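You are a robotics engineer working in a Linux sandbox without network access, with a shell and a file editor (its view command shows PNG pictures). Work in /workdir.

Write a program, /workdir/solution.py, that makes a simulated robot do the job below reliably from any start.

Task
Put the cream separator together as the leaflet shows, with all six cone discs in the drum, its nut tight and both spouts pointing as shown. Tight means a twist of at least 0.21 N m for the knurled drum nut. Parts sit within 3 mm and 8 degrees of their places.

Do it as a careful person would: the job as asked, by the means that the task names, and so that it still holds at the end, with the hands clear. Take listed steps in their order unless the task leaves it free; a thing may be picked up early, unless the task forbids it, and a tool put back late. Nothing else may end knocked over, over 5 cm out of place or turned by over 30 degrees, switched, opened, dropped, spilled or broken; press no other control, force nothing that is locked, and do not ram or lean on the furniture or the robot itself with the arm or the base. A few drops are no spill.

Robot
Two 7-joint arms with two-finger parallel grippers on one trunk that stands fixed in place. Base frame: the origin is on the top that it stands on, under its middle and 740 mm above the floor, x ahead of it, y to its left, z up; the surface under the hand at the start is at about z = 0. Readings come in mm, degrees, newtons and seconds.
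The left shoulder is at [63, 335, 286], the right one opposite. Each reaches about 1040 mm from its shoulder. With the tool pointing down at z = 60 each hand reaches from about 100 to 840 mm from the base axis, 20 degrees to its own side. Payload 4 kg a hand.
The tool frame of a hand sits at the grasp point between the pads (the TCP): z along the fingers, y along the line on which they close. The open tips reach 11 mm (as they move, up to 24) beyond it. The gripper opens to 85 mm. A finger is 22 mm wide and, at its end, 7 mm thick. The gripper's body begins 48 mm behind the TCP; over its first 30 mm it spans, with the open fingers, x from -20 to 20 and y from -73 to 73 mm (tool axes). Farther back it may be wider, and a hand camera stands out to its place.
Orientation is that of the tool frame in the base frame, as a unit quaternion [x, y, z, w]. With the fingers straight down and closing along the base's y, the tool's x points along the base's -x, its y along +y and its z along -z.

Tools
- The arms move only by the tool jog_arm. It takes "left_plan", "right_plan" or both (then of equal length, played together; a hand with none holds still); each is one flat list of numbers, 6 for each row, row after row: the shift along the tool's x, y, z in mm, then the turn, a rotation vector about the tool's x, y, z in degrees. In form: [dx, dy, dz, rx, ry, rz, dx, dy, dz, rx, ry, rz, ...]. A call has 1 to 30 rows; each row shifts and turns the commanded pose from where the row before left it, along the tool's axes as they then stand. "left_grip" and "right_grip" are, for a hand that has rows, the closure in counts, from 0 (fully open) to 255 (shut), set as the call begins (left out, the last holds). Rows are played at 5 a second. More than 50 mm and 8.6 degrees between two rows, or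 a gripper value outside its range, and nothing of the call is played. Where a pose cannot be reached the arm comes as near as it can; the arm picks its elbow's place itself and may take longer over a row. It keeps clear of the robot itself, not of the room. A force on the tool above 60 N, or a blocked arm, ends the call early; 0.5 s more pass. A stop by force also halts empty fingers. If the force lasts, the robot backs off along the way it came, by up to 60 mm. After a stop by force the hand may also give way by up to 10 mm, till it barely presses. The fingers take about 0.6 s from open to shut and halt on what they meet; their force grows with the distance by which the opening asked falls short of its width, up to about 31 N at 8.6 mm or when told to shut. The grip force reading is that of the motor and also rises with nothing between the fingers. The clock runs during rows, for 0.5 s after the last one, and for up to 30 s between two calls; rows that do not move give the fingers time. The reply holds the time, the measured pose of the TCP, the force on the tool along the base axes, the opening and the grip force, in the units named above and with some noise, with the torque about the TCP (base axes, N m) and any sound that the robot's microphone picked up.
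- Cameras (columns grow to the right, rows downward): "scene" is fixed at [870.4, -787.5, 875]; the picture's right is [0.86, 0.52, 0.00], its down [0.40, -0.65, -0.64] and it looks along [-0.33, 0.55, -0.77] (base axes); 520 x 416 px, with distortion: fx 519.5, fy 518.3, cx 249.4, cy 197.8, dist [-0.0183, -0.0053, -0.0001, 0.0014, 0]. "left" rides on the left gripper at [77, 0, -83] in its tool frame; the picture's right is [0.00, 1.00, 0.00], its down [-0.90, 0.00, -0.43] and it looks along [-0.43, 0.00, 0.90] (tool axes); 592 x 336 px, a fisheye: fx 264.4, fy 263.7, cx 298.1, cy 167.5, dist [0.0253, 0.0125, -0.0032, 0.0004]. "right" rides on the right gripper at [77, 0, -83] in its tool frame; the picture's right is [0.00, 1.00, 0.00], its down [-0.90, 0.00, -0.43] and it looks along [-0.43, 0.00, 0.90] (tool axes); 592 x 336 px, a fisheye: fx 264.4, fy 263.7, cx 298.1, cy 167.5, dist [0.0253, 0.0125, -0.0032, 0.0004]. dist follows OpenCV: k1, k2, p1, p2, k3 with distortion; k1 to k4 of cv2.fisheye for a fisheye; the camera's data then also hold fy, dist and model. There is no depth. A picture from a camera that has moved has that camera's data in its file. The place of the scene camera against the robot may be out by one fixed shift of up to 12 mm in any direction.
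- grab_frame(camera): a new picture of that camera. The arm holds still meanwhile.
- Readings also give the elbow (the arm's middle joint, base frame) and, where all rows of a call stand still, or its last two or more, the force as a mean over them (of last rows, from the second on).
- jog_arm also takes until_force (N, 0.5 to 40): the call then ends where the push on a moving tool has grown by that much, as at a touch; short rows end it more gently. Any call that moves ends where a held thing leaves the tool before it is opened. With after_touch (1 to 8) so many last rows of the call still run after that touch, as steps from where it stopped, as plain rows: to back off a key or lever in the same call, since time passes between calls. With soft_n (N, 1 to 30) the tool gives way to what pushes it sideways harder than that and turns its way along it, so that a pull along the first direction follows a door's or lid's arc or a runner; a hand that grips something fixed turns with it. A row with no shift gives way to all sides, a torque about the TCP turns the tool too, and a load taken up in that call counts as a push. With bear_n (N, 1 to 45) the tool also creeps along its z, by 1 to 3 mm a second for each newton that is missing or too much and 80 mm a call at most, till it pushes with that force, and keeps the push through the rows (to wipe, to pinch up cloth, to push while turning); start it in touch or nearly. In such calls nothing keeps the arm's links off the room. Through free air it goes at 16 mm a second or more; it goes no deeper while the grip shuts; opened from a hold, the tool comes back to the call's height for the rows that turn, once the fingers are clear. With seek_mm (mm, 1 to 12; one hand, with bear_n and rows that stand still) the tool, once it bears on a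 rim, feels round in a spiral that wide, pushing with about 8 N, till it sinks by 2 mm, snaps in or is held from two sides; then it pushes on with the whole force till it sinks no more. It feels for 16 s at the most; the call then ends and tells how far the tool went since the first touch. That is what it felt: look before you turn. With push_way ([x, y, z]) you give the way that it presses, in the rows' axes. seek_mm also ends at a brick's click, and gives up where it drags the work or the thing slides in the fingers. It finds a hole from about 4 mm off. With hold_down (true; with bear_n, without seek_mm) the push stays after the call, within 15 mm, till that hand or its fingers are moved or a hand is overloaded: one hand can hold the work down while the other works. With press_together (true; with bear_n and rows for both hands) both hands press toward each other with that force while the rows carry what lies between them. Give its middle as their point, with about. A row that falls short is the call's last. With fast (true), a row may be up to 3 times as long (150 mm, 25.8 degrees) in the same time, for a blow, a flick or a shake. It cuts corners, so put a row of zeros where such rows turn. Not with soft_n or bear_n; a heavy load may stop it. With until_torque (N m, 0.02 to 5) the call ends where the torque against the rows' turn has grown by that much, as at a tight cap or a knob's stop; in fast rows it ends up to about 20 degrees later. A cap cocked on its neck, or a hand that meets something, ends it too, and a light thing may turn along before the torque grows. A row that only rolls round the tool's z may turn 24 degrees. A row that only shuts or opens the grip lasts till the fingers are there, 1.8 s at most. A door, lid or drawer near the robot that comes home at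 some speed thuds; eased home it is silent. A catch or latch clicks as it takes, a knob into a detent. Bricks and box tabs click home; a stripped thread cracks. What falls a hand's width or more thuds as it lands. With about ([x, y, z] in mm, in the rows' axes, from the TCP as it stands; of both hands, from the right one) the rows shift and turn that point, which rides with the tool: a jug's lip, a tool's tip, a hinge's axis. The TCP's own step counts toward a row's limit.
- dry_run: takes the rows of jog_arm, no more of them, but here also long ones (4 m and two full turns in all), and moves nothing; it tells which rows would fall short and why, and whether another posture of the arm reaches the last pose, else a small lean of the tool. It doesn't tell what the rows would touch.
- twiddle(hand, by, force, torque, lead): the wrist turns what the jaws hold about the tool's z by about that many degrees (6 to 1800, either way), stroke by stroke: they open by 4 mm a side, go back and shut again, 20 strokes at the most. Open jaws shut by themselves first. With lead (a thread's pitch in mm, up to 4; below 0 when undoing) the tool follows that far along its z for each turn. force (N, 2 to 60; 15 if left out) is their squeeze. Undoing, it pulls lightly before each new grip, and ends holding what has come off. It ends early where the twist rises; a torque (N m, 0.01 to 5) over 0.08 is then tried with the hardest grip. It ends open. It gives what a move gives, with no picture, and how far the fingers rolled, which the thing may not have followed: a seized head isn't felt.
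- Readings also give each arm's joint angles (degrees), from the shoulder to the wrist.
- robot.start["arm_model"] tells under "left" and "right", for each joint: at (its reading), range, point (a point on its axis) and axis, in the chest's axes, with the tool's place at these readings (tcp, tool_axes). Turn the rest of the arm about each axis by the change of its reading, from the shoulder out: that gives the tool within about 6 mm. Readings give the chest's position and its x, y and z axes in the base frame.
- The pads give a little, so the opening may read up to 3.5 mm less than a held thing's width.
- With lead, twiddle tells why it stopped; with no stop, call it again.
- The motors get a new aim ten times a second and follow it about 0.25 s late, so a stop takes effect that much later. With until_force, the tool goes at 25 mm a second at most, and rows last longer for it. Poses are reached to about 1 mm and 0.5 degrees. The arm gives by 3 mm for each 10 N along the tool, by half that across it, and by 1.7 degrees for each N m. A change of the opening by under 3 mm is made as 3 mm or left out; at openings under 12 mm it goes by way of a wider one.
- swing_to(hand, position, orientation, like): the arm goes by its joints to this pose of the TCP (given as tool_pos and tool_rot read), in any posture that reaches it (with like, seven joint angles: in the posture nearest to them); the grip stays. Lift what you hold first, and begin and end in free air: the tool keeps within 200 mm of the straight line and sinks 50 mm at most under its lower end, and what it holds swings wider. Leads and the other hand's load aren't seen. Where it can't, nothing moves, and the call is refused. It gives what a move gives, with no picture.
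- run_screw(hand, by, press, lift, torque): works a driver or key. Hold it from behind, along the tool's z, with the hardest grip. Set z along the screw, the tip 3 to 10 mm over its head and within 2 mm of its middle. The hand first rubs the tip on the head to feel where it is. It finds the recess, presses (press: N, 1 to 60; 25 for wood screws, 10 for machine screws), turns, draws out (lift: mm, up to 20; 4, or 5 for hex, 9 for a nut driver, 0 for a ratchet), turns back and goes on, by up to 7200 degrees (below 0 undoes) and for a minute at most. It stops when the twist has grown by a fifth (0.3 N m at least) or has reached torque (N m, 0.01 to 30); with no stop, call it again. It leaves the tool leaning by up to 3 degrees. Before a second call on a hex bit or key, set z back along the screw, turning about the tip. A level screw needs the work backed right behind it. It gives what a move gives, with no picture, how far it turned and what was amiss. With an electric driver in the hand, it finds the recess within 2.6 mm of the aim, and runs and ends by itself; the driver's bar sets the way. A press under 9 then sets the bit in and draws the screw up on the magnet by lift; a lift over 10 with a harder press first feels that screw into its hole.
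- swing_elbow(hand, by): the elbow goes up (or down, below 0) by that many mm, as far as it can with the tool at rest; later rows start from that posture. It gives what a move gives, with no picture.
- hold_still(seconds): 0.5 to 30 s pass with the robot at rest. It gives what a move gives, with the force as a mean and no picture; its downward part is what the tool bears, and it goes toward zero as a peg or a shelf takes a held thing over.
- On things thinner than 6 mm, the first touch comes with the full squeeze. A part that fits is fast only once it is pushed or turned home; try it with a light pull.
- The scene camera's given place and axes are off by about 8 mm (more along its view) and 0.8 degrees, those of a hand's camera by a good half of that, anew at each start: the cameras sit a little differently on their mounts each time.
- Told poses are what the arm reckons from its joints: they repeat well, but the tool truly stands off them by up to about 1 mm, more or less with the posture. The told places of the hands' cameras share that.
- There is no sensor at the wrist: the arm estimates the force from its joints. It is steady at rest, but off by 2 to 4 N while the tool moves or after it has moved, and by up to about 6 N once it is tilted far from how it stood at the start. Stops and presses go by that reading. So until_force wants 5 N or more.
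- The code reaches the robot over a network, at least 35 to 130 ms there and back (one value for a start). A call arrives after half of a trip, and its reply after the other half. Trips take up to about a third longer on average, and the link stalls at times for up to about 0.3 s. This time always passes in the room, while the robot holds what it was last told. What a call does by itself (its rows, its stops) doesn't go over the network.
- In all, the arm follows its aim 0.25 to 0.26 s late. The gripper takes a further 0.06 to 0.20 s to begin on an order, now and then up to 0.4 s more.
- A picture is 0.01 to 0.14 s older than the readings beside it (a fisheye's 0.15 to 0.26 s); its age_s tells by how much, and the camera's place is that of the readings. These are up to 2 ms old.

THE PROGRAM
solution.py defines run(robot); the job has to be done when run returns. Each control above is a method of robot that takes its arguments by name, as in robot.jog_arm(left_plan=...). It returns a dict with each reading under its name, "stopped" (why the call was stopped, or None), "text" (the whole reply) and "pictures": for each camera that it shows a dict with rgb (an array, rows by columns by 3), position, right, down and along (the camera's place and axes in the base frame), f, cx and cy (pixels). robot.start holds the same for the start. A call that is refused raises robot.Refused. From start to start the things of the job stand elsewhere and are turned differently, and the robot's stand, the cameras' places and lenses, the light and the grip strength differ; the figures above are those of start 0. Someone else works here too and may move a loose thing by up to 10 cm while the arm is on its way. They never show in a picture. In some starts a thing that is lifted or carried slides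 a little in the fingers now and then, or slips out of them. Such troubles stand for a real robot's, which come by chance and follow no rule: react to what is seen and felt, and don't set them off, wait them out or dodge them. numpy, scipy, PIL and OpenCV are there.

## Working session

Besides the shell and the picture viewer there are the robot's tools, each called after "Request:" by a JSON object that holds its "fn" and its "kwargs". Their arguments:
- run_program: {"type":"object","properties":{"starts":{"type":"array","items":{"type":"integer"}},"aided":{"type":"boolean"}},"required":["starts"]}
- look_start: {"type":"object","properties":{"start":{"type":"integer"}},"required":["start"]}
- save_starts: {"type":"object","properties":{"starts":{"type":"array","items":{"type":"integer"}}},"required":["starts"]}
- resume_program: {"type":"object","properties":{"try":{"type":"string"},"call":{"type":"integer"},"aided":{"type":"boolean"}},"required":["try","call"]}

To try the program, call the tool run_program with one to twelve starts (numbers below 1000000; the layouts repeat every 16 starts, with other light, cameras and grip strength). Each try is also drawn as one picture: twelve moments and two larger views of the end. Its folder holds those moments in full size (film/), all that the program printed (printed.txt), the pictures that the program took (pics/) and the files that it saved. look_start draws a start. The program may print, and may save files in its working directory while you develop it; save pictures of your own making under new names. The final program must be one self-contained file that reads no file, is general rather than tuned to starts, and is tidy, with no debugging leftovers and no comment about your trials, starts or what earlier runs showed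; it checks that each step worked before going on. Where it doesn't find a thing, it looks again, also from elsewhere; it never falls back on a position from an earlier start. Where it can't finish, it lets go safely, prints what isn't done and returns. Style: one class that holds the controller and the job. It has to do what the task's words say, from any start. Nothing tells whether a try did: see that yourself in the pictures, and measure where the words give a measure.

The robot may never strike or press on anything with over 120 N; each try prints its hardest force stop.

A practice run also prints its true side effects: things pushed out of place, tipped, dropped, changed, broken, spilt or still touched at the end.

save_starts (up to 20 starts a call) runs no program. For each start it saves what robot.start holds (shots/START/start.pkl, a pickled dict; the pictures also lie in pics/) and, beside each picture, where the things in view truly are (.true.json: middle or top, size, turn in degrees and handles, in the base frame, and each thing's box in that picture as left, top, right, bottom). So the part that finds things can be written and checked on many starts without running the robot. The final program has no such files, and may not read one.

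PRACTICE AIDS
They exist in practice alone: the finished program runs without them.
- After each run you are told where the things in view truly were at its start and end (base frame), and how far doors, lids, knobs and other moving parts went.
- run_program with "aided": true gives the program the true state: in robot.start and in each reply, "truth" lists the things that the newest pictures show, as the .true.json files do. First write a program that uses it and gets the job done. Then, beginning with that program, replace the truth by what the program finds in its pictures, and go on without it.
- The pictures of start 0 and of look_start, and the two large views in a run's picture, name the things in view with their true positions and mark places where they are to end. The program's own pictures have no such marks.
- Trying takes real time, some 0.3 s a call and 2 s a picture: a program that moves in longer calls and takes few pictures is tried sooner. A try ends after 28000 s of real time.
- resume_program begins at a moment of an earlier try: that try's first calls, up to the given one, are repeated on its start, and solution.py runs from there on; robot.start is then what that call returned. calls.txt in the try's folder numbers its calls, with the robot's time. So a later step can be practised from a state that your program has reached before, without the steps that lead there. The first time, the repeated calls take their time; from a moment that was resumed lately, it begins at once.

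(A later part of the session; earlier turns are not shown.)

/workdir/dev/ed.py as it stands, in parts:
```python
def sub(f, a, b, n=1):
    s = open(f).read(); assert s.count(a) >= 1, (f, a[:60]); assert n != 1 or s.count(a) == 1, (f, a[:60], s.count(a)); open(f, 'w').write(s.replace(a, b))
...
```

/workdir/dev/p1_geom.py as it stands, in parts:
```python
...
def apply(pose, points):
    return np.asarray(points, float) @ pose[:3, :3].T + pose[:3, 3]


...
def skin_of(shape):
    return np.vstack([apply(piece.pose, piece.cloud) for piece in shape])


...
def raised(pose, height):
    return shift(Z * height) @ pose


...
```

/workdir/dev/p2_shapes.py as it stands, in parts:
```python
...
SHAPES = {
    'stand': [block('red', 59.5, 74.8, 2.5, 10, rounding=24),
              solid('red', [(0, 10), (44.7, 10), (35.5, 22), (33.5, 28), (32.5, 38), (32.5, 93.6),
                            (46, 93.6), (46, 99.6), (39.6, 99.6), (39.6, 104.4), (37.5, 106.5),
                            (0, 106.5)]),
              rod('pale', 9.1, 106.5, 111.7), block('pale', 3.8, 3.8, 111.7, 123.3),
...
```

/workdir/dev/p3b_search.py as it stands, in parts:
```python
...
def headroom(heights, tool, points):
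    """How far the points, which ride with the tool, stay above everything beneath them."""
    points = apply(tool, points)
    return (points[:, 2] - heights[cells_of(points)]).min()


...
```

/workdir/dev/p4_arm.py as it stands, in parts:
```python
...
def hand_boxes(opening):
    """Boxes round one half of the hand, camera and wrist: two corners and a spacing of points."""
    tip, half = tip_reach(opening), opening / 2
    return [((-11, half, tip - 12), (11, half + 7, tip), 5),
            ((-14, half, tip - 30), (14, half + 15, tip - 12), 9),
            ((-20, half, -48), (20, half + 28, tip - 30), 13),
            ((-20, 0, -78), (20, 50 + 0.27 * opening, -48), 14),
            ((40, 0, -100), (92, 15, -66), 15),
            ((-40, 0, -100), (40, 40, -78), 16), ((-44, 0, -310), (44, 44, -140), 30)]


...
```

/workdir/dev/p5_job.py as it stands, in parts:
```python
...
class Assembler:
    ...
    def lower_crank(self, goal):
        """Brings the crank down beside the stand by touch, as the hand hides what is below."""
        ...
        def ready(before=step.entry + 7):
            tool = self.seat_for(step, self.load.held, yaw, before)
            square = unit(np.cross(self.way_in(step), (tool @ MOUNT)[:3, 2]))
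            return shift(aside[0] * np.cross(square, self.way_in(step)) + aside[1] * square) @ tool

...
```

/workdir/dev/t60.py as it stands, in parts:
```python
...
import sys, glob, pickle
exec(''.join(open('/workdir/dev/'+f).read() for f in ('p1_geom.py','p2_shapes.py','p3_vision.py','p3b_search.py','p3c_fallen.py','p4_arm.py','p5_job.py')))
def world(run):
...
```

```bash
cd /workdir/dev; sed -n 1000,1400p p5_job.py
```

```text
        load, offering = self.load, self.tool()
        thing = SimpleNamespace(kind=load.kind, pose=offering @ load.held)
        with self.other_hand():
            self.use(self.hand)
            self.travel(stood_back(self.hand, thing.pose @ plan.grasp), plan.wide)
            self.move(thing.pose @ plan.grasp @ plan.back, step=25, rest=1)
            taking = self.look()
        self.sight_offered(thing, [self.look(), taking])
        load.held = inverse(offering) @ thing.pose
        with self.other_hand():
            taken = self.close_on(thing, plan)
        self.let_go()
        self.hand, self.load = plan.hand, taken
        self.clear_other_hand()
        self.sight_load(self.look(), 4)

    def clear_other_hand(self):
        with self.other_hand():
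            if not self.is_parked():
                tool = self.tool()
                self.move(tool @ shift(0, 0, -65), stood_back(self.hand, tool), step=20)
                self.park()

    def clear_places(self, kind, rest, margin):
        """For each bare place on the table, the nearest to the stand first, a part's poses."""
        skin, heights = apply(rest, skin_of(SHAPES[kind])[::5]), height_map(self.bodies(), margin)
        places = grid((175, 25), (500, 25), (0, 1)) + (475, -75, 0)
        for place in sorted(places, key=lambda p: norm(p - self.stand[:3, 3] + 60 * X)):
            poses = [shift(place) @ turn(Z * yaw) for yaw in range(0, 360, 20)]
            poses = [pose @ rest for pose in poses
                     if not heights[cells_of(apply(pose, skin))].any()]
            if poses and all(norm(place[:2] - old) > 70 for old in self.load.places):
                yield poses

    def place_for_load(self, step, for_good):
        """A pose for the load on the bare table, if possible one from which it can be put on."""
        hand, held, heights = self.hand, self.load.held, height_map(self.bodies(), 8)
        points = hand_points(opened(self.load.grip))

        def ease(pose):
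            tool = pose @ inverse(held)
            poses = tool, tool @ self.load.back
            room = min(*(headroom(heights, pose, points) + 1 for pose in poses),
                       arm_room(heights, hand, tool))
            return (min(*(slack(hand, pose) for pose in (*poses, raised(tool, 60))), 100 * room, 10)
                    - twist(hand, tool) * (1 + lean_of(tool) / 10) / 60)

        def leads_to_seat(pose):
            plan = self.plan(step, SimpleNamespace(kind=step.kind, pose=pose, fallen=False))
            return plan and plan.direct

        for rest, meant in ways_to_leave(self.load):
            places = itertools.chain.from_iterable(
                itertools.islice(self.clear_places(step.kind, rest, margin), 120)
                for margin in ((30, 14) if meant else (45, 25)))
            poses = (pose for pose in (max(poses, key=ease) for poses in places) if ease(pose) > 0)
            for pose in itertools.islice(poses, 40):
                if for_good or not meant or leads_to_seat(pose):
                    return pose
        raise LookupError(f'there is no room to put the {step.kind} down')

    def set_down(self, step, for_good=False):
        """Puts the load on the table; one that may have toppled there has to be looked for."""
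        pose, load = self.place_for_load(step, for_good), self.load
        load.places.append(pose[:2, 3])
        self.travel(raised(pose @ inverse(load.held), 20))
        self.push(raised(pose @ inverse(load.held), -8), -Z, 6)
        self.let_go()
        self.remember(step.kind, pose)
        self.things.insert(0, self.things.pop())
        self.move(self.tool() @ load.back, step=20, rest=1)
        if (is_tipped(pose) or load.unseen > 1) and not for_good:
            self.mislay(self.things[0])
            self.move(raised(self.tool(), 70))

    def let_go(self):
        self.set_fingers(opened(self.load.grip))
        self.load = None

    # ------------------------------------------------------------------ putting on

    def lack_of_room(self, step):
        """How far the bare stand has to go back, and can, for the crank and a hand to come in."""
        grip, around = step.grips[0], self.bodies(self.known('crank'))[1:]
        near, far = (height_map(around, margin) for margin in (3, 16))
        held = inverse(crank_grasp(grip.leans[0]))
        body = np.vstack([hand_points(grip.width), apply(held, skin_of(SHAPES['crank']))])
        points = np.vstack([apply(raised(self.seat_for(step, held, 0, before), up), body)
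                            for before, up in ((0, 0), (step.entry + 3, 0), (step.entry + 15, 3))])
        foot, needed = apply(self.stand, skin_of(SHAPES['stand'])), 0
        if headroom(near, np.eye(4), points) > 0:
            return 0
        for distance in range(15, 121, 5):
            back = shift(self.way_in(step) * distance)
            if headroom(near, back, foot) < -1:
                break
            if headroom(near, back, points) > 0:
                needed = distance
            if headroom(far, back, points) > 0:
                break
        return needed

    def slide_stand(self, distance):
        """Slides the bare stand back, holding it by its shaft: pushed any higher it would tip."""
        yaw = wrap(outward(self.hand, self.stand[:3, 3]) - bearing(self.stand[:3, 0]))
        grip = BY_THE_SHAFT
        grasp = (shift(grip.at, 0, grip.tips + tip_reach(grip.width))
                 @ pointing_down(180 * (abs(yaw) > 90)))
        plan = SimpleNamespace(grip=grip, grasp=grasp, wide=opened(grip, 18), back=shift(0, 0, -70))
        self.use(self.hand)
        self.travel(self.stand @ grasp @ plan.back, plan.wide)
        self.sight_machine(self.look(), [])
        held = self.close_on(SimpleNamespace(kind='stand', pose=self.stand), plan).held
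        self.move(shift(-distance * self.stand[:3, 0]) @ self.tool(), step=5, until_force=25)
        self.stand = shift((self.tool() @ held - self.stand)[:3, 3] * (1, 1, 0)) @ self.stand
        self.set_fingers(plan.wide)
        self.move(self.tool() @ plan.back, step=20, rest=1)
        self.sight_machine(self.look(), [])

    def make_room(self, step):
        """Has the idle hand slide the stand, if that is too close to other things for the crank."""
        distance = self.lack_of_room(step)
        if distance:
            self.park()
            with self.other_hand():
                self.slide_stand(distance)
                self.park()
            raise RuntimeError('the stand needed more room')

    def check_grip(self, step):
        """Gives the wrist's yaw for putting the load on; a grip that allows none is given up."""
        heights = height_map(self.bodies()[len(self.machine()):], 4)
        merit, yaw = self.yaw_at_stand(self.hand, step, self.load.grip, self.load.held, heights)
        if merit == NO_WAY:
            self.regrip(step)
            raise RuntimeError(f'the {step.kind} needed another grip')
        return yaw

    def lower_crank(self, goal):
        """Brings the crank down beside the stand by touch, as the hand hides what is below."""
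        if np.abs(goal - self.tool()).max() > 15:
            self.travel(raised(goal, OVER_THE_STAND))
        if self.push(goal, -Z, 10) > 4:
            self.move(raised(goal, OVER_THE_STAND), step=20)
            self.find_machine()
            raise RuntimeError('the crank met something on its way down')

    def line_up(self, step, aside):
        """Brings the load just before its guide; gives the tool's pose with the load seated.

        aside: an offset across the way in, along the camera's view and square to it.
        """
        yaw = self.check_grip(step)

        def ready(before=step.entry + 7):
            tool = self.seat_for(step, self.load.held, yaw, before)
            square = unit(np.cross(self.way_in(step), (tool @ MOUNT)[:3, 2]))
            return shift(aside[0] * np.cross(square, self.way_in(step)) + aside[1] * square) @ tool

        if step.kind == 'crank':
            # The force reading jumps where the arm turns back, so each push gets a run-up.
            self.lower_crank(raised(ready(step.entry + 15), 3))
        elif np.abs(ready() - self.tool()).max() > 6:
            self.travel(ready(step.entry + 15))
        for _ in range(4):
            before = ready()
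            self.sight_both(step)
            if step.kind == 'crank':
                self.check_grip(step)
            self.settle(ready())
            if gap([KNUCKLE], before, ready()) < 2.5:
                break
        return ready(0)

    def put_on(self, step):
        """Lines the load up and slides it home, again if it catches; then lets go of it."""
        way = self.way_in(step)
        for aside in SECOND_AIMS * (2 if step.kind == 'tap' else 1):
            seated = self.line_up(step, aside)
            goal = shift(-way * (step.drop or -1.5)) @ seated
            short = self.push(goal, way, 5 if step.kind == 'crank' else 7)
            if not self.carries():
                raise RuntimeError(f'the {step.kind} left the fingers')
            if step.kind == 'crank' and 4 < short < 12:
                short = self.push(shift(way * short) @ self.tool(), way, 5)
            if step.kind == 'drum bottom' and 7 < short < 14:
                short = self.find_socket(goal)
            if short < step.proud + 5:
                if step.kind in STACKED:
                    to_axis = -unit(self.drift()) * min(norm(self.drift()), 2)
                    self.settle(shift(to_axis + (short + 0.5) * Z) @ goal)
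                self.released = SimpleNamespace(load=self.load, hand=self.hand, tool=self.tool())
                self.let_go()
                self.move(self.drawn_back(step, self.tool()), step=25, rest=1)
                return
            self.move(shift(-way * (step.entry + 7)) @ seated, step=10, rest=1)
        raise RuntimeError(f'the {step.kind} does not go home')

    def drawn_back(self, step, tool):
        """The tool's pose with the open fingers clear of a part that they have put on."""
        return tool @ shift(0, 0, -45) if step.kind == 'crank' else raised(tool, 45)

    def find_socket(self, goal):
        """Turns the drum bottom on the spindle till its square socket drops over it."""
        axis, start = self.stand[:3, 3], self.tool()
        sense = max((1, -1), key=lambda s: slack(self.hand, turn(Z * s * 90, axis) @ start))
        for _ in range(10):
            tool = self.tool()
            self.bear_down(5, rows_along([turn(Z * sense * 2 * k, axis) @ tool for k in range(6)]))
            if (self.tool() - goal)[2, 3] < 8:
                break
        return self.push(raised(self.tool(), (goal - self.tool())[2, 3]), -Z, 7)

    def tighten(self, step):
        """Takes the nut squarely, runs it down in long strokes and tightens it to the torque."""
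        grip, square, *_ = next(grasps(step))
        wide, advance = grip.width + 12, NUT_PITCH * NUT_STROKE / 360

        def hold(hand, height, turned=NUT_STROKE / 2):
            yaw = outward(hand, self.stand[:3, 3]) + turned
            return self.seat_for(step, inverse(square), yaw, height + 2)

        self.use(self.handiest({hand: hold(hand, 45) for hand in HANDS}))
        self.travel(hold(self.hand, 45), wide)
        proud = min((self.sight_seated(step, step.proud) - step.seat)[2, 3], step.proud)
        self.move(hold(self.hand, 45), hold(self.hand, proud), step=15, rest=1, opening=wide)
        for height in np.arange(proud, 0.3, -advance):
            self.settle(hold(self.hand, height))
            self.set_fingers(0)
            turning = self.bear_down(4, rolls(NUT_STROKE), until_torque=0.5)
            self.set_fingers(wide)
            if not turning:
                break
            self.play(rolls(-NUT_STROKE))
        stops = 0
        for _ in range(5):
            self.settle(hold(self.hand, 0, 40))
            self.state = self.robot.twiddle(hand=self.hand, by=360, lead=NUT_PITCH,
                                            torque=NUT_TORQUE)
            stops += 'rose to the torque' in (self.state['stopped'] or '')
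            if stops == 2:
                self.move(raised(self.tool(), 45), rest=1)
                return
        raise RuntimeError('the drum nut does not come tight')

    def stand_upright(self, step, pose):
        """Rights the tap, which has play in its socket: the fingers close along its lean."""
        grip, square, *_ = next(grasps(step))
        proud, wide = max((pose - self.stand @ step.seat)[2, 3], 0), grip.width + 34

        def hold(hand, height):
            middle = outward(hand, self.stand[:3, 3])
            turned = wrap(2 * (bearing(pose[:3, 2]) + 90 - middle)) / 2
            return self.seat_for(step, inverse(square), middle + turned, height)

        self.use(self.handiest({hand: hold(hand, 45) for hand in HANDS}))
        self.travel(hold(self.hand, proud + 45), wide)
        self.push(hold(self.hand, proud), -Z, 7)
        self.settle(hold(self.hand, proud))
        if proud > 3:
            self.set_fingers(0)
            self.push(hold(self.hand, -1), -Z, 7)
        self.play([np.zeros(6)] * 8, grip.width + 2.5)
        self.set_fingers(wide)
        self.move(hold(self.hand, 45), step=25, rest=1)

    def centre_ring(self, step, pose):
        """Pushes the ring flush with the drum bottom's rim, with the side of the shut fingers.

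        They rise as they push, which lifts a ring that hangs over the rim.
        """
        seat = (self.stand @ step.seat)[:3, 3]
        off = (pose[:3, 3] - seat) * (1, 1, 0)
        clear = norm(off) + 6

        def beside(hand, distance, height):
            middle = outward(hand, seat)
            yaw = middle + wrap(2 * (bearing(off) - middle)) / 2
            tips = seat + (DRUM_RADIUS + 11 + distance) * unit(off) + height * Z
            return shift(tips + tip_reach(0) * Z) @ pointing_down(yaw)

        self.use(self.handiest({hand: beside(hand, clear, -5) for hand in HANDS}))
        self.travel(beside(self.hand, clear, 40), 0)
        self.push(beside(self.hand, clear, -17), -Z, 7)
        self.push(beside(self.hand, -2, -3), -unit(off), 7)
        self.move(beside(self.hand, clear, -3), beside(self.hand, clear, 40), step=20)
        self.park()

    def correct(self, step, pose):
        """Presses down a disc, which was dropped into place, or takes any other part off again."""
        load, tool, way = self.released.load, self.released.tool, self.way_in(step)
        point, opening = Z * load.grip.tips, opened(load.grip)
        tool = shift(apply(pose, point) - apply(tool @ load.held, point)) @ tool
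        self.use(self.released.hand)
        if gap([KNUCKLE], self.tool(), self.drawn_back(step, tool)) > 30:
            self.travel(self.drawn_back(step, tool))
        narrow = load.grip.width - 8
        self.move(self.drawn_back(step, tool), opening=narrow if step.drop else opening)
        self.push(tool, tool[:3, 2], 7)
        if not step.drop:
            self.set_fingers(0)
        if step.drop or not self.holds(load.grip):
            self.set_fingers(opening)
            self.move(self.drawn_back(step, self.tool()), step=25, rest=1)
            return
        load.held, load.gone, load.unseen = inverse(self.tool()) @ pose, False, 0
        self.load, self.released = load, None
        self.move(shift(-way * (step.entry + 7)) @ self.tool(), step=10, rest=1)

    # ------------------------------------------------------------------ the steps

    def fit(self, step):
        """Does one step of the leaflet, or what is left of it, and checks it."""
        if self.lost:
            self.retrieve(step)
        if not self.released:
            if step.kind == 'crank':
                self.make_room(step)
            if not self.load:
                self.pick(step)
            self.put_on(step)
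        if step.proud:
            self.tighten(step)
        if step.kind == 'tap':
            self.state = self.robot.hold_still(seconds=TAP_ROCKS)
        pose = self.sight_seated(step)
        off = misfit(step, inverse(self.stand) @ pose)
        if off > step.leeway + self.released.load.leniency:
            self.released.load.leniency += 0.1 if step.kind in ('sealing ring', 'tap') else 0.3
            if step.kind == 'tap':
                self.stand_upright(step, pose)
            elif step.kind == 'sealing ring':
                self.centre_ring(step, pose)
            elif not step.proud:
                self.correct(step, pose)
            raise RuntimeError(f'the {step.kind} was not quite in its place')
        if off > step.leeway:
            print(f'The {step.kind} seems to sit {off:.1f} mm off its place.')
        self.released, self.tried = None, []
        turned = bearing((inverse(self.stand @ step.seat) @ pose)[:3, 0])
        self.fitted.append(SimpleNamespace(kind=step.kind, seat=step.seat @ turn(Z * turned)))

    def recover(self, attempt):
        """After a mishap: opens fingers that lost their load, or doubts how a part lies."""
        step, load, tool = self.current_step(), self.load, self.tool()
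        thing = None if load or self.released or self.lost else self.known(step.kind)
        self.clear_other_hand()
        if load and not self.carries():
            seated = self.seat_for(step, load.held, bearing(tool[:3, 0]))
            release = SimpleNamespace(load=load, hand=self.hand, tool=seated)
            can_seat = load.grip.to_seat and slack(self.hand, seated) > 0
            self.lose(tool @ load.held, release if can_seat else None)
            self.let_go()
            self.move(within_reach(self.hand, self.drawn_back(step, tool), 12), step=25, rest=1)
        elif load and load.unseen > 2:
            self.set_down(step)
        elif thing and self.tried and attempt % (2 if thing.fallen else 4) == 0:
            self.mislay(thing)
        self.use(self.hand)

    def persist(self, action, tries):
        """Does something, and begins it anew after each mishap."""
        for attempt in range(tries):
            try:
                if attempt:
                    self.recover(attempt)
                return action()
            except (RuntimeError, ValueError, self.robot.Refused) as trouble:
                print(f'Trying again: {trouble}.')
        raise LookupError('this step failed too often')

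    def withdraw(self):
        """Puts down what is still held, and takes both hands away from the machine."""
        self.clear_other_hand()
        if self.load:
            self.set_down(self.current_step(), for_good=True)
        self.park()

    def assemble(self):
        for step in LEAFLET[len(self.fitted):]:
            tries = 20 if step.kind == 'sealing ring' else 14
            self.persist(functools.partial(self.fit, step), tries)

    def run(self):
        try:
            self.persist(self.survey, 3)
            self.assemble()
        except LookupError as trouble:
            print(f'Giving up: {trouble}.')
        try:
            self.persist(self.withdraw, 3)
        except LookupError as trouble:
            print(f'The hands are not clear: {trouble}.')
        undone = [step.kind for step in LEAFLET[len(self.fitted):]]
        print(f'Not fitted: {", ".join(undone)}.' if undone else 'The separator is put together.')


def run(robot):
    Assembler(robot).run()
```

```bash
cd /workdir/dev; cat t62.py; echo ------; cat t13.py; echo -----; cat ed.py; echo ----; cat e25.py; echo ----; cat r_all.py; echo; echo ----; cat lg.sh; cat t63.py
```

```text
exec(open('t60.py').read().split("if __name__")[0])
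import time
seen={}
def margin(b,step):
    grip, around = step.grips[0], b.bodies(b.known('crank'))[1:]
    held = inverse(crank_grasp(grip.leans[0]))
    body = np.vstack([hand_points(grip.width), apply(held, skin_of(SHAPES["crank"]))])
    points = np.vstack([apply(raised(b.seat_for(step, held, 0, before), up), body) for before, up in ((0, 0), (step.entry + 3, 0), (step.entry + 15, 3))])
    return max([-1]+[m for m in range(0,30,2) if headroom(height_map(around,m),np.eye(4),points)>0])
for run in sorted(glob.glob('/workdir/runs/0[45][0-9]_start*')):
    n=int(run.split('start')[1])
    if not run.split('/')[-1].startswith(('046','049','054','057','058')): continue
    b=world(run); step=LEAFLET[0]; crank=b.known('crank')
    if crank is None: print("skip",run); continue
    t=time.time(); o=b.lack_of_room(step); out=[o,'margin',margin(b,step)]
    if n%16 not in seen:
        seen[n%16]=1; s=b.stand
        for d in ((28,65),(0,90),(-15,83),(-60,40),(40,20),(0,30),(-90,0),(90,0)):
            b.stand=shift(*d,0)@s; out.append((b.lack_of_room(step),margin(b,step)))
    print(n%16,n,*out,round(time.time()-t,1))
------
"""offline: planning on stored worlds"""
import sys, time
from sv import *
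exec(open('p5_job.py').read())
for s in map(int,sys.argv[1:]):
    b=Assembler(SimpleNamespace(start={})); b.stand,b.things=pickle.load(open(f'world{s}.pkl','rb')); [setattr(t,'fallen',False) for t in b.things]; t0=time.time(); out=[]
    for st in LEAFLET:
        th=b.known(st.kind)
        try:
            p=b.plan(st,th); t=th.pose@p.grasp; lean=angle_between(p.grasp[:3,2],-Z)
            out.append(f"{st.kind.split()[-1][:4] if 'spout' not in st.kind else st.kind[:4]}:{p.hand[0]}{p.merit:.0f}"+(f"/l{lean:.0f}" if lean>1 and st.kind not in('crank','milk tank') else '')+(f"/w{p.wide-p.grip.width:.0f}" if p.wide<min(p.grip.width+17,85) else '')+('/LIP' if p.grip.width>79 else ''))
            b.hand=p.hand
        except AttributeError as e: out.append(st.kind.upper()+'!!!')
        b.forget(th); b.fitted.append(st)
    print(s,b.stand[:2,3].round(),' '.join(out),round(time.time()-t0))
-----
def sub(f, a, b, n=1):
    s = open(f).read(); assert s.count(a) >= 1, (f, a[:60]); assert n != 1 or s.count(a) == 1, (f, a[:60], s.count(a)); open(f, 'w').write(s.replace(a, b))
def between(f, a, b, new):
    s = open(f).read(); assert s.count(a) == 1, (a, s.count(a)); i = s.index(a); j = s.index(b, i); open(f, 'w').write(s[:i] + new + s[j:])
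----
class Moved(Dev):
    def survey(s):
        super().survey()
        near, foot = height_map(s.bodies()[1:], 5), apply(s.stand, skin_of(SHAPES['stand']))
        D = [d for d in range(30, 101, 5) if all(headroom(near, shift(k * s.stand[:3, 0]), foot) > -1 for k in range(0, d + 1, 5))]
        if not D: print('  no free place'); return
        d = D[-1] if s.rng.uniform() < 0.6 else s.rng.choice(D[len(D) // 2:])
        old = s.stand; print('  INJECT', s.mode, d)
        s.slide_stand(-d); s.park(); print('  slid', (s.stand - old)[:3, 3], bearing(s.stand[:3, 0]) - bearing(old[:3, 0]))
        if s.mode == 'surprise': s.stand, s.axis = old, old[:3, 3]
        s.snap('injected')
    def play(s, rows, opening=None, **o):
        r = super().play(rows, opening, **o)
        if s.verbose: s.show(f'row F {s.state[s.hand + "_force"]} T {s.state[s.hand + "_wrist_torque"]}')
        return r
    verbose = False
    def slide_stand(s, d):
        s.verbose = True
        try: super().slide_stand(d)
        finally: s.verbose = False
    def make_room(s, step):
        print('  room', s.lack_of_room(step)); super().make_room(step)
def run(robot):
    b = Moved(Spy(robot))
    b.rng = np.random.default_rng(int(abs(robot.start['right_joint angles'][0] * 1000 + robot.start['pictures']['scene']['f'] * 100)))
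    u = b.rng.uniform()
    b.mode = 'surprise' if u < 0.7 else 'leave'
    print(b.mode)
    LEAFLET[:] = [LEAFLET[k] for k in (0, 1)]
    guarded(b.run, b)
----
def run(robot):
    b = Dev(Spy(robot)); guarded(b.run, b)

----
#!/bin/bash
# lg.sh RUN PATTERN [max lines] : the log of those steps
awk -v p="$2" '/^-- /{on=($0 ~ p)} on' /workdir/runs/$1/log.txt | sed 's/  */ /g; s/\[ /[/g; s/ \]/]/g; s/\.0\([],]\)/\1/g' | grep -v "^ stand 0\.[5-9]\|^== snap.*trouble" | cut -c1-${4:-230} | head -${3:-40}
"""crank: pushes needed and posture at the last look before the first push"""
import glob,pickle,re,sys,numpy as np
from types import SimpleNamespace
for run in sorted(sum((glob.glob(f'/workdir/runs/{r}_start*') for r in sys.argv[1:]),[]),key=lambda r:(int(r.split('start')[1])%16,r)):
    L=open(run+'/log.txt').read()
    if '-- 0 crank' not in L: continue
    seg=L[L.index('-- 0 crank'):].split('-- 1 ')[0]
    seg=seg[seg.index('picked'):]
    pushes=re.findall(r'push short ([-\d.]+) off \[([^\]]*)\]',seg)
    P=[(float(a),[float(x) for x in b.split()]) for a,b in pushes]
    P=[(a,o) for a,o in P if abs(abs(o[1])-abs(a))<0.25*abs(a)+0.3 and a>0.5]
    first=re.search(r'(p\d+_[lr]_crank)[^\n]*\n[^\n]*\n(?:   !\[[^\n]*\n)?  push short [\d.]+ off \[[^\]]*\] F[^\n]*\n(?=  (?:room|held|stand)|   !)',seg)
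    names=re.findall(r'held.*(p\d+_[lr]_crank)',seg); name=names[min(1,len(names)-1)]
    d=pickle.load(open(f'{run}/{name}.pkl','rb')); h=d['hand']; r=d['read']
    print(int(run.split('start')[1])%16,run[-12:],h[0],[int(x) for x in r[h+'_joint angles']],'elbow',int(r[h+'_elbow'][2]),[round(a) for a,o in P][:12],'dx',[o[0] for a,o in P][:4])
```

```bash
cd /workdir/dev; cat p1_geom.py p2_shapes.py
```

```text
"""Assembles the cream separator from its loose parts, in the leaflet's order.

Every part is described as a few solids. The hand cameras find a part by matching the outline
of those solids to the edges in their pictures: on the table, in the hand and in its place.
Lengths are in mm, angles in degrees, poses are 4 x 4 matrices in the base frame.
"""
import contextlib
import functools
import itertools
from types import SimpleNamespace

import cv2
import numpy as np
from scipy.spatial.transform import Rotation

X, Y, Z = np.eye(3)


# ---------------------------------------------------------------------------------- geometry

def dot(a, b):
    return np.einsum('...i,...i->...', a, b)


def norm(v):
    return np.sqrt(dot(v, v))


def unit(v):
    return v / (norm(v)[..., None] + 1e-12)


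def wrap(angle):
    return (angle + 180) % 360 - 180


def heading(angle):
    return np.array([np.cos(np.radians(angle)), np.sin(np.radians(angle)), 0.0])


def bearing(v):
    return np.degrees(np.arctan2(v[1], v[0]))


def angle_between(a, b):
    return np.degrees(np.arctan2(norm(np.cross(a, b)), np.dot(a, b)))


def shift(*offset):
    pose = np.eye(4)
    pose[:3, 3] = np.ravel(offset)
    return pose


def turn(vector, about=(0, 0, 0)):
    """The turn by a rotation vector about a point."""
    pose = np.eye(4)
    pose[:3, :3] = Rotation.from_rotvec(np.array(vector, float), degrees=True).as_matrix()
    pose[:3, 3] = about - pose[:3, :3] @ about
    return pose


def rotation_vector(pose):
    return Rotation.from_matrix(pose[:3, :3]).as_rotvec(degrees=True)


def swing(a, b):
    """The rotation vector of the shortest turn that takes direction a to direction b."""
    normal = np.cross(a, b)
    if norm(normal) < 1e-9:
        normal = np.cross(a, X if abs(a[0]) < 0.9 else Y)
    return unit(normal) * angle_between(a, b)


def inverse(pose):
    return np.linalg.inv(pose)


def apply(pose, points):
    return np.asarray(points, float) @ pose[:3, :3].T + pose[:3, 3]


def tilt_of(pose):
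    return angle_between(pose[:3, 2], Z)


def grid(*ranges):
    """All offsets within these (extent, step) ranges along x, y and z."""
    axes = [np.arange(-(extent // step), extent // step + 1) * step for extent, step in ranges]
    return np.stack(np.meshgrid(*axes), -1).reshape(-1, 3).astype(float)


def pointing_down(yaw):
    """The tool's attitude with the fingers down and the camera on the side of that bearing."""
    return turn(Z * yaw) @ turn(X * 180)


# ---------------------------------------------------------------------------------- solids

def changed(record, **fields):
    return SimpleNamespace(**{**vars(record), **fields})


def solid(paint, profile, core=(0, 0), at=(0, 0, 0), axis=Z):
    """A closed profile of (radius, height) points, swept round an axis or round a rectangle."""
    profile, core = np.array(profile, float), np.array(core, float)
    pose = shift(at) @ turn(swing(Z, unit(np.array(axis, float))))
    radius = profile[:, 0].max()
    per_quarter = int(np.clip(radius / 2, 2 if core.any() else 4, 16))
    spine, outward = [], []
    for quarter in range(4):
        corner, after = (core * np.sign(heading(90 * q + 45)[:2]) for q in (quarter, quarter + 1))
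        straight = int(np.ceil(norm(after - corner) / 4))
        for k in range(per_quarter):
            spine.append(corner)
            outward.append(heading(90 * (quarter + k / per_quarter)))
        for k in range(straight + bool(straight)):
            spine.append(corner + (after - corner) * k / straight)
            outward.append(heading(90 * (quarter + 1)))
    spine, outward = np.pad(spine, ((0, 0), (0, 1))), np.array(outward)

    def sweep(radius_height):
        r, z = np.array(radius_height).T[:, :, None, None]
        return r * outward + z * Z

    sides = np.roll(profile, -1, axis=0) - profile
    normals = unit(sides)[:, ::-1] * (1, -1)
    before = np.roll(normals, 1, axis=0)
    sharp = ((normals * before).sum(1) < 0.9) & (profile[:, 0] > 0)
    skin = [(start + side * (k + 0.5) / n, normal)
            for start, side, normal in zip(profile, sides, normals)
            for n in [int(np.ceil(norm(side) / 3.5))] for k in range(n)
            if start[0] + abs(side[0]) > 0]
    skin_points, skin_normals = np.array(skin).transpose(1, 0, 2)

    lid = grid((core[0], 3), (core[1], 3), (0, 1)) + Z * profile[:, 1].max()
    cloud = [(spine + sweep(points)).reshape(-1, 3) for points in (skin_points, profile)]
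    low = profile[:, 1].min() - 1
    section = np.zeros((int(4 * (np.ptp(profile[:, 1]) + 2)) + 1, int(4 * radius) + 6), np.uint8)
    cv2.fillPoly(section, [np.round((profile - (0, low)) * 4).astype(np.int32)], 1)
    section = cv2.erode(section, np.ones((5, 5), np.uint8), borderType=cv2.BORDER_REPLICATE)
    return SimpleNamespace(
        paint=paint, pose=pose, profile=profile, core=core, low=low, section=section.astype(bool),
        middle=apply(pose, Z * (low + 1 + np.ptp(profile[:, 1]) / 2)),
        size=np.hypot(radius + np.hypot(*core), np.ptp(profile[:, 1]) / 2),
        creases=spine + sweep(profile[sharp]), along=np.cross(Z, outward),
        faces=np.array([sweep(before[sharp]), sweep(normals[sharp])]),
        evenly=np.arange(len(spine)) % np.clip(radius // profile[sharp, :1], 1, 4) == 0,
        skin=spine + sweep(skin_points), normals=sweep(skin_normals),
        uphill=sweep(skin_normals[:, ::-1] * (-1, 1)),
        cloud=np.vstack([*cloud, lid] if core.any() else cloud))


def rod(paint, radius, low, high, **where):
    return solid(paint, [(0, low), (radius, low), (radius, high), (0, high)], **where)


def block(paint, half_x, half_y, low, high, rounding=0.8, **where):
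    return rod(paint, rounding, low, high, core=(half_x - rounding, half_y - rounding), **where)


def inside(piece, points):
    """Which points, in the solid's own frame, lie within it."""
    across = np.maximum(np.abs(points[..., :2]) - piece.core, 0)
    rows = np.clip((points[..., 2] - piece.low) * 4 + 0.5, 0, len(piece.section) - 1)
    columns = np.minimum(np.hypot(across[..., 0], across[..., 1]) * 4 + 0.5,
                         piece.section.shape[1] - 1)
    return piece.section[rows.astype(int), columns.astype(int)]


def hidden(points, eye, bodies):
    """Which points lie behind one of the bodies, each a shape and its pose, seen from the eye."""
    covered = np.zeros(len(points), bool)
    rays = unit(eye - points)
    for shape, pose in bodies:
        for piece in shape:
            offset = apply(pose, piece.middle) - points
            abreast = dot(offset, rays)
            half_chord = np.sqrt((piece.size ** 2 - dot(offset, offset) + abreast ** 2).clip(0))
            near = np.flatnonzero((half_chord > 0) & (abreast + half_chord > 1) & ~covered)
            if len(near):
                steps = np.linspace(np.maximum(abreast - half_chord, 1)[near],
                                    (abreast + half_chord)[near], int(piece.size) + 8).T
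                march = points[near, None] + steps[..., None] * rays[near, None]
                covered[near] = inside(piece, apply(inverse(pose @ piece.pose), march)).any(1)
    return covered


def outline(shape, pose, eye, others=()):
    """Points and directions of the creases and silhouettes that the eye sees of a shape."""
    points, directions = [], []
    for piece in shape:
        frame = pose @ piece.pose
        local = apply(inverse(frame), eye)
        sight = local - piece.creases
        facing = (dot(sight, piece.faces) > 0).any(0) & piece.evenly
        found = [piece.creases[facing]]
        along = [np.broadcast_to(piece.along, piece.creases.shape)[facing]]
        side = dot(local - piece.skin, piece.normals)
        ring, k = np.nonzero(side * np.roll(side, -1, axis=1) < 0)
        after = (k + 1) % side.shape[1]
        share = (side[ring, k] / (side[ring, k] - side[ring, after]))[:, None]
        found.append(piece.skin[ring, k] * (1 - share) + piece.skin[ring, after] * share)
        along.append(piece.uphill[ring, k])
        points.append(apply(frame, np.vstack(found)))
        directions.append(np.vstack(along) @ frame[:3, :3].T)
    points, directions = np.vstack(points), np.vstack(directions)
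    seen = ~hidden(points, eye, [(shape, pose), *others])
    return points[seen], directions[seen]


def merged(bodies):
    """Several bodies as one shape."""
    return [changed(piece, pose=pose @ piece.pose, middle=apply(pose, piece.middle))
            for shape, pose in bodies for piece in shape]


def skin_of(shape):
    return np.vstack([apply(piece.pose, piece.cloud) for piece in shape])


def gap(shape, pose, other):
    """The farthest that a point of a shape lies apart between two poses."""
    points = skin_of(shape)[::20]
    return norm(apply(pose, points) - apply(other, points)).max()


def raised(pose, height):
    return shift(Z * height) @ pose


def surface(piece, pose, count):
    """About so many points on a solid's surface, with their normals."""
    frame = pose @ piece.pose
    points, normals = piece.skin.reshape(-1, 3), piece.normals.reshape(-1, 3)
    chosen = np.random.default_rng(0).permutation(len(points))[:count]
    return apply(frame, points[chosen]), normals[chosen] @ frame[:3, :3].T


# ---------------------------------------------------------------------------------- the parts

def cup(paint, height, floor=()):
    """The wall that both spouts and the float chamber share: a skirt below and a lip on top."""
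    return solid(paint, [(40.3, 0), (43.7, 0), (43.7, height - 6), (39.7, height - 6),
                         (39.7, height - 1), (39.2, height - 0.4), (36.2, height - 0.4),
                         (36.2, height - 10), (40.3, height - 10), *floor])


def pipe(paint, height):
    return rod(paint, 7.9, 0, 59.5, at=(42, 0, height), axis=(1, 0, -0.18))


SHAPES = {
    'stand': [block('red', 59.5, 74.8, 2.5, 10, rounding=24),
              solid('red', [(0, 10), (44.7, 10), (35.5, 22), (33.5, 28), (32.5, 38), (32.5, 93.6),
                            (46, 93.6), (46, 99.6), (39.6, 99.6), (39.6, 104.4), (37.5, 106.5),
                            (0, 106.5)]),
              rod('pale', 9.1, 106.5, 111.7), block('pale', 3.8, 3.8, 111.7, 123.3),
              rod('red', 16, 28, 50, at=(0, 0, 74.4), axis=X),
              block('pale', 4.3, 4.3, 50, 81.8, at=(0, 0, 74.4), axis=X)],
    'crank': [block('red', 10.5, 10.5, 0, 24.7, rounding=1.3),
              block('red', 25.6, 6.8, 17, 24.8, at=(36.2, 0, 0)),
              solid('black', [(0, 24.8), (6.6, 24.8), (10.7, 31.5), (10.7, 63.8), (6.7, 69),
                              (0, 69)], at=(54, 0, 0))],
    'drum bottom': [solid('pale', [(0, 0), (15, 0), (15, 8), (29, 8), (29, 16), (11, 18),
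                                   (11, 31.5), (8, 31.5), (8, 79.7), (6, 83), (0, 83)])],
    'sealing ring': [solid('black', [(24, 0), (29, 0), (29, 4), (24, 4)])],
    'cone disc': [solid('pale', [(22, 0), (24, 0), (24, 1.8), (12.6, 16), (8.6, 16), (8.6, 13.5),
                                  (11, 13.5)])],
    'drum hood': [solid('pale', [(26, 0), (29.1, 0), (29.1, 28.8), (15.6, 45.3), (15.6, 49.2),
                                  (8.6, 49.2), (8.6, 45), (12, 45), (26, 27)])],
    'drum nut': [solid('yellow', [(8.3, 0), (14.1, 0), (14.1, 12), (8.3, 12)])],
    'skim milk spout': [cup('blue', 68), pipe('blue', 43.6)],
    'cream spout': [cup('yellow', 42, [(40.3, 14), (17.9, 27), (17.9, 25), (40.3, 12)]),
                    pipe('yellow', 20)],
    'float chamber': [cup('pale', 42, [(40.3, 11.7), (26.9, 11.7), (26.9, 16.7), (23, 16.7),
                                        (23, 11.7), (0, 11.7), (0, 9), (40.3, 9)])],
    'float': [solid('red', [(0, 0), (19, 0), (22, 2.6), (22, 10.8), (5.7, 12.4), (5.7, 27),
                            (4.5, 28), (0, 28)])],
    'milk tank': [solid('pale', [(40.3, 0), (43.6, 0), (43.6, 8.6), (66.5, 43.5), (70.3, 53),
                                  (74, 85), (70.6, 85), (67.2, 54), (63.5, 44.5), (42.1, 11.7),
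                                  (0, 11.7), (0, 9), (40.3, 9)]),
                  solid('pale', [(5.8, 11.7), (10, 11.7), (10, 29), (5.8, 29)])],
    'tap': [solid('black', [(0, 74.7), (7, 74.7), (10.8, 77.7), (10.8, 90.8), (8.8, 92.8),
                            (0, 92.8)]),
            rod('pale', 4.7, 0, 74.7)],
    'plinth': [rod('wood', 26.2, -12, 0)],
    'holder': [rod('wood', 14.2, 0, 22)],
    'peg': [solid('wood', [(0, -11), (14, -11), (14, 0), (7.5, 0), (7.5, 23), (0, 23)])],
    'rack': [block('wood', 160, 125, 0, 10, rounding=12)],
    'tray': [block('wood', 165, 155, 0, 10, rounding=12)],
    'leaflet': [block('pale', 160, 210, -1, 0, at=(-93, 0, 131), axis=(131, 0, 93))],
}
ON_RACK = [('rack', np.eye(4)),
           *((kind, shift(-40, 0, 22)) for kind in ('plinth', 'sealing ring')),
           *((kind, shift(-120, 85, 10)) for kind in ('holder', 'tap')),
           *((kind, shift(x, y, 21)) for x in (40, 120) for y in (85, 0, -85)
             for kind in ('peg', 'cone disc'))]
SHAPES['full rack'] = merged((SHAPES[kind], pose) for kind, pose in ON_RACK)
BOARDS, POSTS = ('rack', 'tray'), ('plinth', 'holder', 'peg')
FIXTURES = ('stand', 'full rack', 'tray', 'leaflet')


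def tip_reach(opening):
    """How far the fingertips stand beyond the tool's centre point at this opening."""
    return np.sqrt(57.15 ** 2 - (opening / 2 - 5) ** 2) - 32.5


PAD = block('black', 11, 3.35, -36.4, 0, rounding=0.3)
KNUCKLE = block('black', 20, 18, -70, -27)


def fingers(tool, opening, piece=PAD):
    """Both pads, or both knuckles, as bodies."""
    aside = opening / 2 + piece.core[1] + piece.profile[1, 0] + (0.3 if piece is PAD else 2)
    return [([piece], tool @ shift(0, side * aside, tip_reach(opening))) for side in (-1, 1)]
```

```bash
cd /workdir/dev; export OMP_NUM_THREADS=1 OPENBLAS_NUM_THREADS=1
python3 t13.py 0 1 2 3 4 5 6 7 9 11 12 15 > /tmp/t13_before.txt 2>&1 &
sleep 8
python3 - <<'E'
from ed import *
sub('p4_arm.py',"""            ((40, 0, -100), (92, 15, -66), 15),
            ((-40, 0, -100), (40, 40, -78), 16), ((-44, 0, -310), (44, 44, -140), 30)]""",
"""            ((40, 0, -100), (92, 15, -66), 15), ((-54, 0, -122), (-40, 20, -72), 15),
            ((-40, 0, -100), (40, 40, -78), 16), ((-44, 0, -310), (44, 44, -140), 30)]""")
sub('p5_job.py',"""(step.entry + 15, 3))])
        foot, needed = apply(self.stand, skin_of(SHAPES['stand'])), 0
        if headroom(near, np.eye(4), points) > 0:""","""(step.entry + 15, 5))])
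        foot, needed = apply(self.stand, skin_of(SHAPES['stand'])), 0
        if headroom(near, np.eye(4), points) > 2:""")
sub('p5_job.py',"""            if headroom(near, back, points) > 0:
                needed = distance
            if headroom(far, back, points) > 0:""","""            if headroom(near, back, points) > 2:
                needed = distance
            if headroom(far, back, points) > 2:""")
sub('p5_job.py',"self.lower_crank(raised(ready(step.entry + 15), 3))","self.lower_crank(raised(ready(step.entry + 15), 5))")
sub('t62.py',"(step.entry + 15, 3))","(step.entry + 15, 5))")
sub('t62.py',"np.eye(4),points)>0","np.eye(4),points)>2")
E
python3 t13.py 0 1 2 3 4 5 6 7 9 11 12 15 > /tmp/t13_after.txt 2>&1; wait; cat /tmp/t13_before.txt; echo; cat /tmp/t13_after.txt
```

```text
0 [ 527. -191.] cran:l53 bott:r53 ring:r53 disc:r53 disc:r53 disc:r53 disc:r53 disc:r53 disc:r53 hood:r53 nut:r46/l11 skim:l-57 crea:r53 cham:l44/l8 floa:r53 tank:l52 tap:r50 6
1 [551. -85.] cran:l53 bott:r53 ring:r53 disc:r53 disc:r53 disc:r53 disc:r53 disc:r53 disc:r53 hood:r48/l8 nut:r53 skim:l46/LIP crea:l53 cham:l53 floa:r53 tank:l52 tap:r47/l8 6
2 [ 520. -186.] cran:l53 bott:r53 ring:r53 disc:r53 disc:r53 disc:r53 disc:r53 disc:r53 disc:r53 hood:r53 nut:r36/l11 skim:r47/LIP crea:r53 cham:l47/l8 floa:r53 tank:r53 tap:r51 6
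3 [ 510. -192.] cran:l52 bott:r53 ring:r53 disc:r53 disc:r53 disc:r53 disc:r53 disc:r53 disc:r53 hood:r53 nut:r53 skim:l-57/LIP crea:r53 cham:l47/l8 floa:r53 tank:r53 tap:r49 6
4 [519. -86.] cran:l53 bott:r53 ring:r53 disc:r53 disc:r53 disc:r53 disc:r53 disc:r53 disc:r53 hood:r53 nut:r53 skim:l53/LIP crea:l53 cham:l53 floa:r52 tank:l52 tap:r47/l8 5
5 [509. -90.] cran:l53 bott:r53 ring:r53 disc:r53 disc:r53 disc:r53 disc:r53 disc:r53 disc:r53 hood:r53 nut:r53 skim:l53/LIP crea:l53 cham:l53 floa:r53 tank:l53 tap:r47/l8 5
6 [ 521. -182.] cran:l52 bott:r53 ring:r53 disc:r53 disc:r53 disc:r53 disc:r53 disc:r53 disc:r53 hood:r53 nut:r27/l33 skim:l-57/LIP crea:r53 cham:l47/l8 floa:r53 tank:r53 tap:r50 5
7 [523. -87.] cran:l48 bott:r53 ring:r53 disc:r53 disc:r53 disc:r53 disc:r53 disc:r53 disc:r53 hood:r53 nut:r53 skim:l53/LIP crea:l53 cham:l53 floa:r53 tank:l52 tap:r47/l8 6
9 [ 517. -186.] cran:l53 bott:r53 ring:r53 disc:r53 disc:r53 disc:r53 disc:r53 disc:r53 disc:r53 hood:r53 nut:r15/l33 skim:l-57 crea:r53 cham:l47/l8 floa:r53 tank:l52 tap:r50 5
11 [521. -86.] cran:l53 bott:r53 ring:r52 disc:r53 disc:r53 disc:r53 disc:r53 disc:r53 disc:r53 hood:r53 nut:r53 skim:r53/LIP crea:r53 cham:l53 floa:r53 tank:l52 tap:r47/l8 5
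12 [528.  16.] cran:l46 bott:r53 ring:r53 disc:r53 disc:r53 disc:r53 disc:r53 disc:r53 disc:r53 hood:r53 nut:r53 skim:l53/LIP crea:l53 cham:l53 floa:r53 tank:l53 tap:l48/l8 6
15 [530. -89.] cran:l53 bott:r53 ring:r52 disc:r53 disc:r53 disc:r53 disc:r53 disc:r53 disc:r53 hood:r53 nut:r53 skim:l52/LIP crea:l53 cham:l53 floa:r53 tank:l52 tap:r47/l8 6

0 [ 527. -191.] cran:l53 bott:r53 ring:r53 disc:r53 disc:r53 disc:r53 disc:r53 disc:r53 disc:r53 hood:r53 nut:r46/l11 skim:l-57 crea:r53 cham:l44/l8 floa:r53 tank:l52 tap:r50 6
1 [551. -85.] cran:l53 bott:r53 ring:r53 disc:r53 disc:r53 disc:r53 disc:r53 disc:r53 disc:r53 hood:r48/l8 nut:r53 skim:l46/LIP crea:l53 cham:l53 floa:r53 tank:l52 tap:r47/l8 6
2 [ 520. -186.] cran:l53 bott:r53 ring:r53 disc:r53 disc:r53 disc:r53 disc:r53 disc:r53 disc:r53 hood:r53 nut:r36/l11 skim:r47/LIP crea:r53 cham:l47/l8 floa:r53 tank:r53 tap:r51 6
3 [ 510. -192.] cran:l52 bott:r53 ring:r53 disc:r53 disc:r53 disc:r53 disc:r53 disc:r53 disc:r53 hood:r53 nut:r53 skim:l-57/LIP crea:r53 cham:l47/l8 floa:r53 tank:r53 tap:r49 5
4 [519. -86.] cran:l53 bott:r53 ring:r53 disc:r53 disc:r53 disc:r53 disc:r53 disc:r53 disc:r53 hood:r53 nut:r53 skim:l53/LIP crea:l53 cham:l53 floa:r52 tank:l52 tap:r47/l8 6
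5 [509. -90.] cran:l53 bott:r53 ring:r53 disc:r53 disc:r53 disc:r53 disc:r53 disc:r53 disc:r53 hood:r53 nut:r53 skim:l53/LIP crea:l53 cham:l53 floa:r53 tank:l53 tap:r47/l8 6
6 [ 521. -182.] cran:l52 bott:r53 ring:r53 disc:r53 disc:r53 disc:r53 disc:r53 disc:r53 disc:r53 hood:r53 nut:r27/l33 skim:l-57/LIP crea:r53 cham:l47/l8 floa:r53 tank:r53 tap:r50 5
7 [523. -87.] cran:l-57 bott:r53 ring:r53 disc:r53 disc:r53 disc:r53 disc:r53 disc:r53 disc:r53 hood:r53 nut:r53 skim:l53/LIP crea:l53 cham:l53 floa:r53 tank:l52 tap:r47/l8 5
9 [ 517. -186.] cran:l53 bott:r53 ring:r53 disc:r53 disc:r53 disc:r53 disc:r53 disc:r53 disc:r53 hood:r53 nut:r15/l33 skim:l-57 crea:r53 cham:l47/l8 floa:r53 tank:l52 tap:r50 5
11 [521. -86.] cran:l53 bott:r53 ring:r52 disc:r53 disc:r53 disc:r53 disc:r53 disc:r53 disc:r53 hood:r53 nut:r53 skim:r53/LIP crea:r53 cham:l53 floa:r53 tank:l52 tap:r47/l8 5
12 [528.  16.] cran:l46 bott:r53 ring:r53 disc:r53 disc:r53 disc:r53 disc:r53 disc:r53 disc:r53 hood:r53 nut:r53 skim:l53/LIP crea:l53 cham:l53 floa:r53 tank:l53 tap:l48/l8 6
15 [530. -89.] cran:l53 bott:r53 ring:r52 disc:r53 disc:r53 disc:r53 disc:r53 disc:r53 disc:r53 hood:r53 nut:r53 skim:l52/LIP crea:l53 cham:l53 floa:r53 tank:l52 tap:r47/l8 6
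```

```bash
cd /workdir/dev; export OMP_NUM_THREADS=1 OPENBLAS_NUM_THREADS=1; timeout 500 python3 t62.py 2>&1 | sort -n | cut -c1-170; grep -n "def headroom" -A14 p3*.py; grep -n "def height_map" -A22 p3*.py
```

```text
0 112 0 margin 12 (70, -1) (95, -1) (85, -1) (0, -1) (25, -1) (35, -1) (0, 16) (0, 8) 1.7
0 160 0 margin 12 0.2
0 176 0 margin 14 0.2
skip /workdir/runs/046_start107
1 113 0 margin 20 (65, -1) (90, -1) (80, -1) (40, -1) (20, 0) (30, -1) (0, 20) (0, 16) 1.8
1 161 0 margin 20 0.2
1 177 0 margin 18 0.2
2 114 0 margin 8 (75, -1) (100, -1) (90, -1) (40, -1) (30, -1) (40, -1) (0, 22) (0, -1) 1.7
2 178 0 margin 8 0.2
3 115 0 margin 28 (40, -1) (70, -1) (65, -1) (30, -1) (0, 24) (0, 8) (0, 20) (0, 28) 1.7
3 179 0 margin 28 0.2
3 179 0 margin 28 0.2
4 116 0 margin 16 (65, -1) (90, -1) (85, -1) (40, -1) (25, -1) (30, -1) (0, 18) (0, 10) 1.7
4 180 0 margin 16 0.2
4 180 0 margin 16 0.2
5 117 0 margin 14 (65, -1) (95, -1) (85, -1) (45, -1) (20, -1) (35, -1) (0, 10) (0, 18) 1.8
5 181 0 margin 14 0.2
6 102 0 margin 4 (80, -1) (105, -1) (100, -1) (0, -1) (30, -1) (45, -1) (0, 2) (0, 6) 1.9
6 118 0 margin 6 0.2
6 150 0 margin 6 0.2
6 182 0 margin 4 0.2
7 103 0 margin 6 (40, -1) (80, -1) (95, -1) (0, 4) (0, 22) (40, -1) (0, -1) (0, 28) 1.9
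7 119 0 margin 8 0.2
7 151 0 margin 8 0.2
7 151 0 margin 8 0.2
7 183 0 margin 6 0.2
8 104 0 margin 28 (55, -1) (75, -1) (70, -1) (25, -1) (0, 8) (15, 0) (0, 28) (0, -1) 1.8
8 120 0 margin 28 0.2
8 152 0 margin 28 0.2
8 184 0 margin 28 0.2
9 105 0 margin 28 (55, -1) (80, -1) (70, -1) (25, -1) (0, 10) (20, 0) (0, 28) (0, 28) 1.7
9 121 0 margin 28 0.2
9 153 0 margin 28 0.2
9 185 0 margin 28 0.2
10 106 0 margin 26 (60, -1) (80, -1) (75, -1) (25, -1) (15, 2) (20, -1) (0, 28) (0, 16) 1.6
10 122 0 margin 26 0.2
10 154 0 margin 26 0.2
10 186 0 margin 26 0.2
11 123 0 margin 12 (70, -1) (95, -1) (90, -1) (50, -1) (25, -1) (35, -1) (0, 8) (0, 16) 1.7
11 155 0 margin 10 0.2
11 171 0 margin 10 0.2
11 187 0 margin 10 0.2
12 108 0 margin 22 (60, -1) (90, -1) (0, -1) (0, -1) (0, 2) (25, -1) (0, 4) (0, 18) 1.7
12 124 0 margin 20 0.2
12 156 0 margin 20 0.2
12 172 0 margin 20 0.2
12 188 0 margin 20 0.2
13 109 0 margin 6 (75, -1) (100, -1) (95, -1) (0, -1) (0, -1) (40, -1) (0, 2) (0, 10) 1.7
13 125 0 margin 4 0.2
13 157 0 margin 8 0.2
13 173 0 margin 6 0.2
13 189 0 margin 6 0.2
14 110 0 margin 22 (65, -1) (90, -1) (80, -1) (30, -1) (20, -1) (25, -1) (0, 26) (0, 10) 1.7
14 158 0 margin 22 0.2
14 174 0 margin 22 0.2
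14 174 0 margin 22 0.2
15 111 0 margin 6 (75, -1) (100, -1) (95, -1) (0, -1) (30, -1) (40, -1) (0, 4) (0, 8) 1.7
15 159 0 margin 6 0.2
15 175 0 margin 6 0.2
15 175 0 margin 6 0.2
p3b_search.py:26:def headroom(heights, tool, points):
p3b_search.py-27-    """How far the points, which ride with the tool, stay above everything beneath them."""
p3b_search.py-28-    points = apply(tool, points)
p3b_search.py-29-    return (points[:, 2] - heights[cells_of(points)]).min()
p3b_search.py-30-
p3b_search.py-31-
p3b_search.py-32-def tones(image):
p3b_search.py-33-    """Redness, blueness and brightness on a scale that the exposure only shifts."""
p3b_search.py-34-    red, green, blue = np.moveaxis(np.log(image + 8), -1, 0)
p3b_search.py-35-    return np.stack([red - green, blue - green, (red + green + blue) / 3], -1)
p3b_search.py-36-
p3b_search.py-37-
p3b_search.py-38-def paint_shares(view, colours):
p3b_search.py-39-    """How much these colours look like each of the paints, against the wood round them."""
p3b_search.py-40-    red, blue, bright = np.moveaxis(tones(colours) - view.wood, -1, 0)
p3b_search.py:16:def height_map(bodies, margin):
p3b_search.py-17-    """The height of the bodies over the table top, each grown sideways by the margin."""
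p3b_search.py-18-    heights = np.zeros(MAP_SIZE, np.float32)
p3b_search.py-19-    for shape, pose in bodies:
p3b_search.py-20-        points = apply(pose, skin_of(shape))
p3b_search.py-21-        np.maximum.at(heights, cells_of(points), points[:, 2])
p3b_search.py-22-    size = 2 * round(margin / CELL) + 1
p3b_search.py-23-    return cv2.dilate(heights, cv2.getStructuringElement(cv2.MORPH_ELLIPSE, (size, size)))
p3b_search.py-24-
p3b_search.py-25-
p3b_search.py-26-def headroom(heights, tool, points):
p3b_search.py-27-    """How far the points, which ride with the tool, stay above everything beneath them."""
p3b_search.py-28-    points = apply(tool, points)
p3b_search.py-29-    return (points[:, 2] - heights[cells_of(points)]).min()
p3b_search.py-30-
p3b_search.py-31-
p3b_search.py-32-def tones(image):
p3b_search.py-33-    """Redness, blueness and brightness on a scale that the exposure only shifts."""
p3b_search.py-34-    red, green, blue = np.moveaxis(np.log(image + 8), -1, 0)
p3b_search.py-35-    return np.stack([red - green, blue - green, (red + green + blue) / 3], -1)
p3b_search.py-36-
p3b_search.py-37-
p3b_search.py-38-def paint_shares(view, colours):
```

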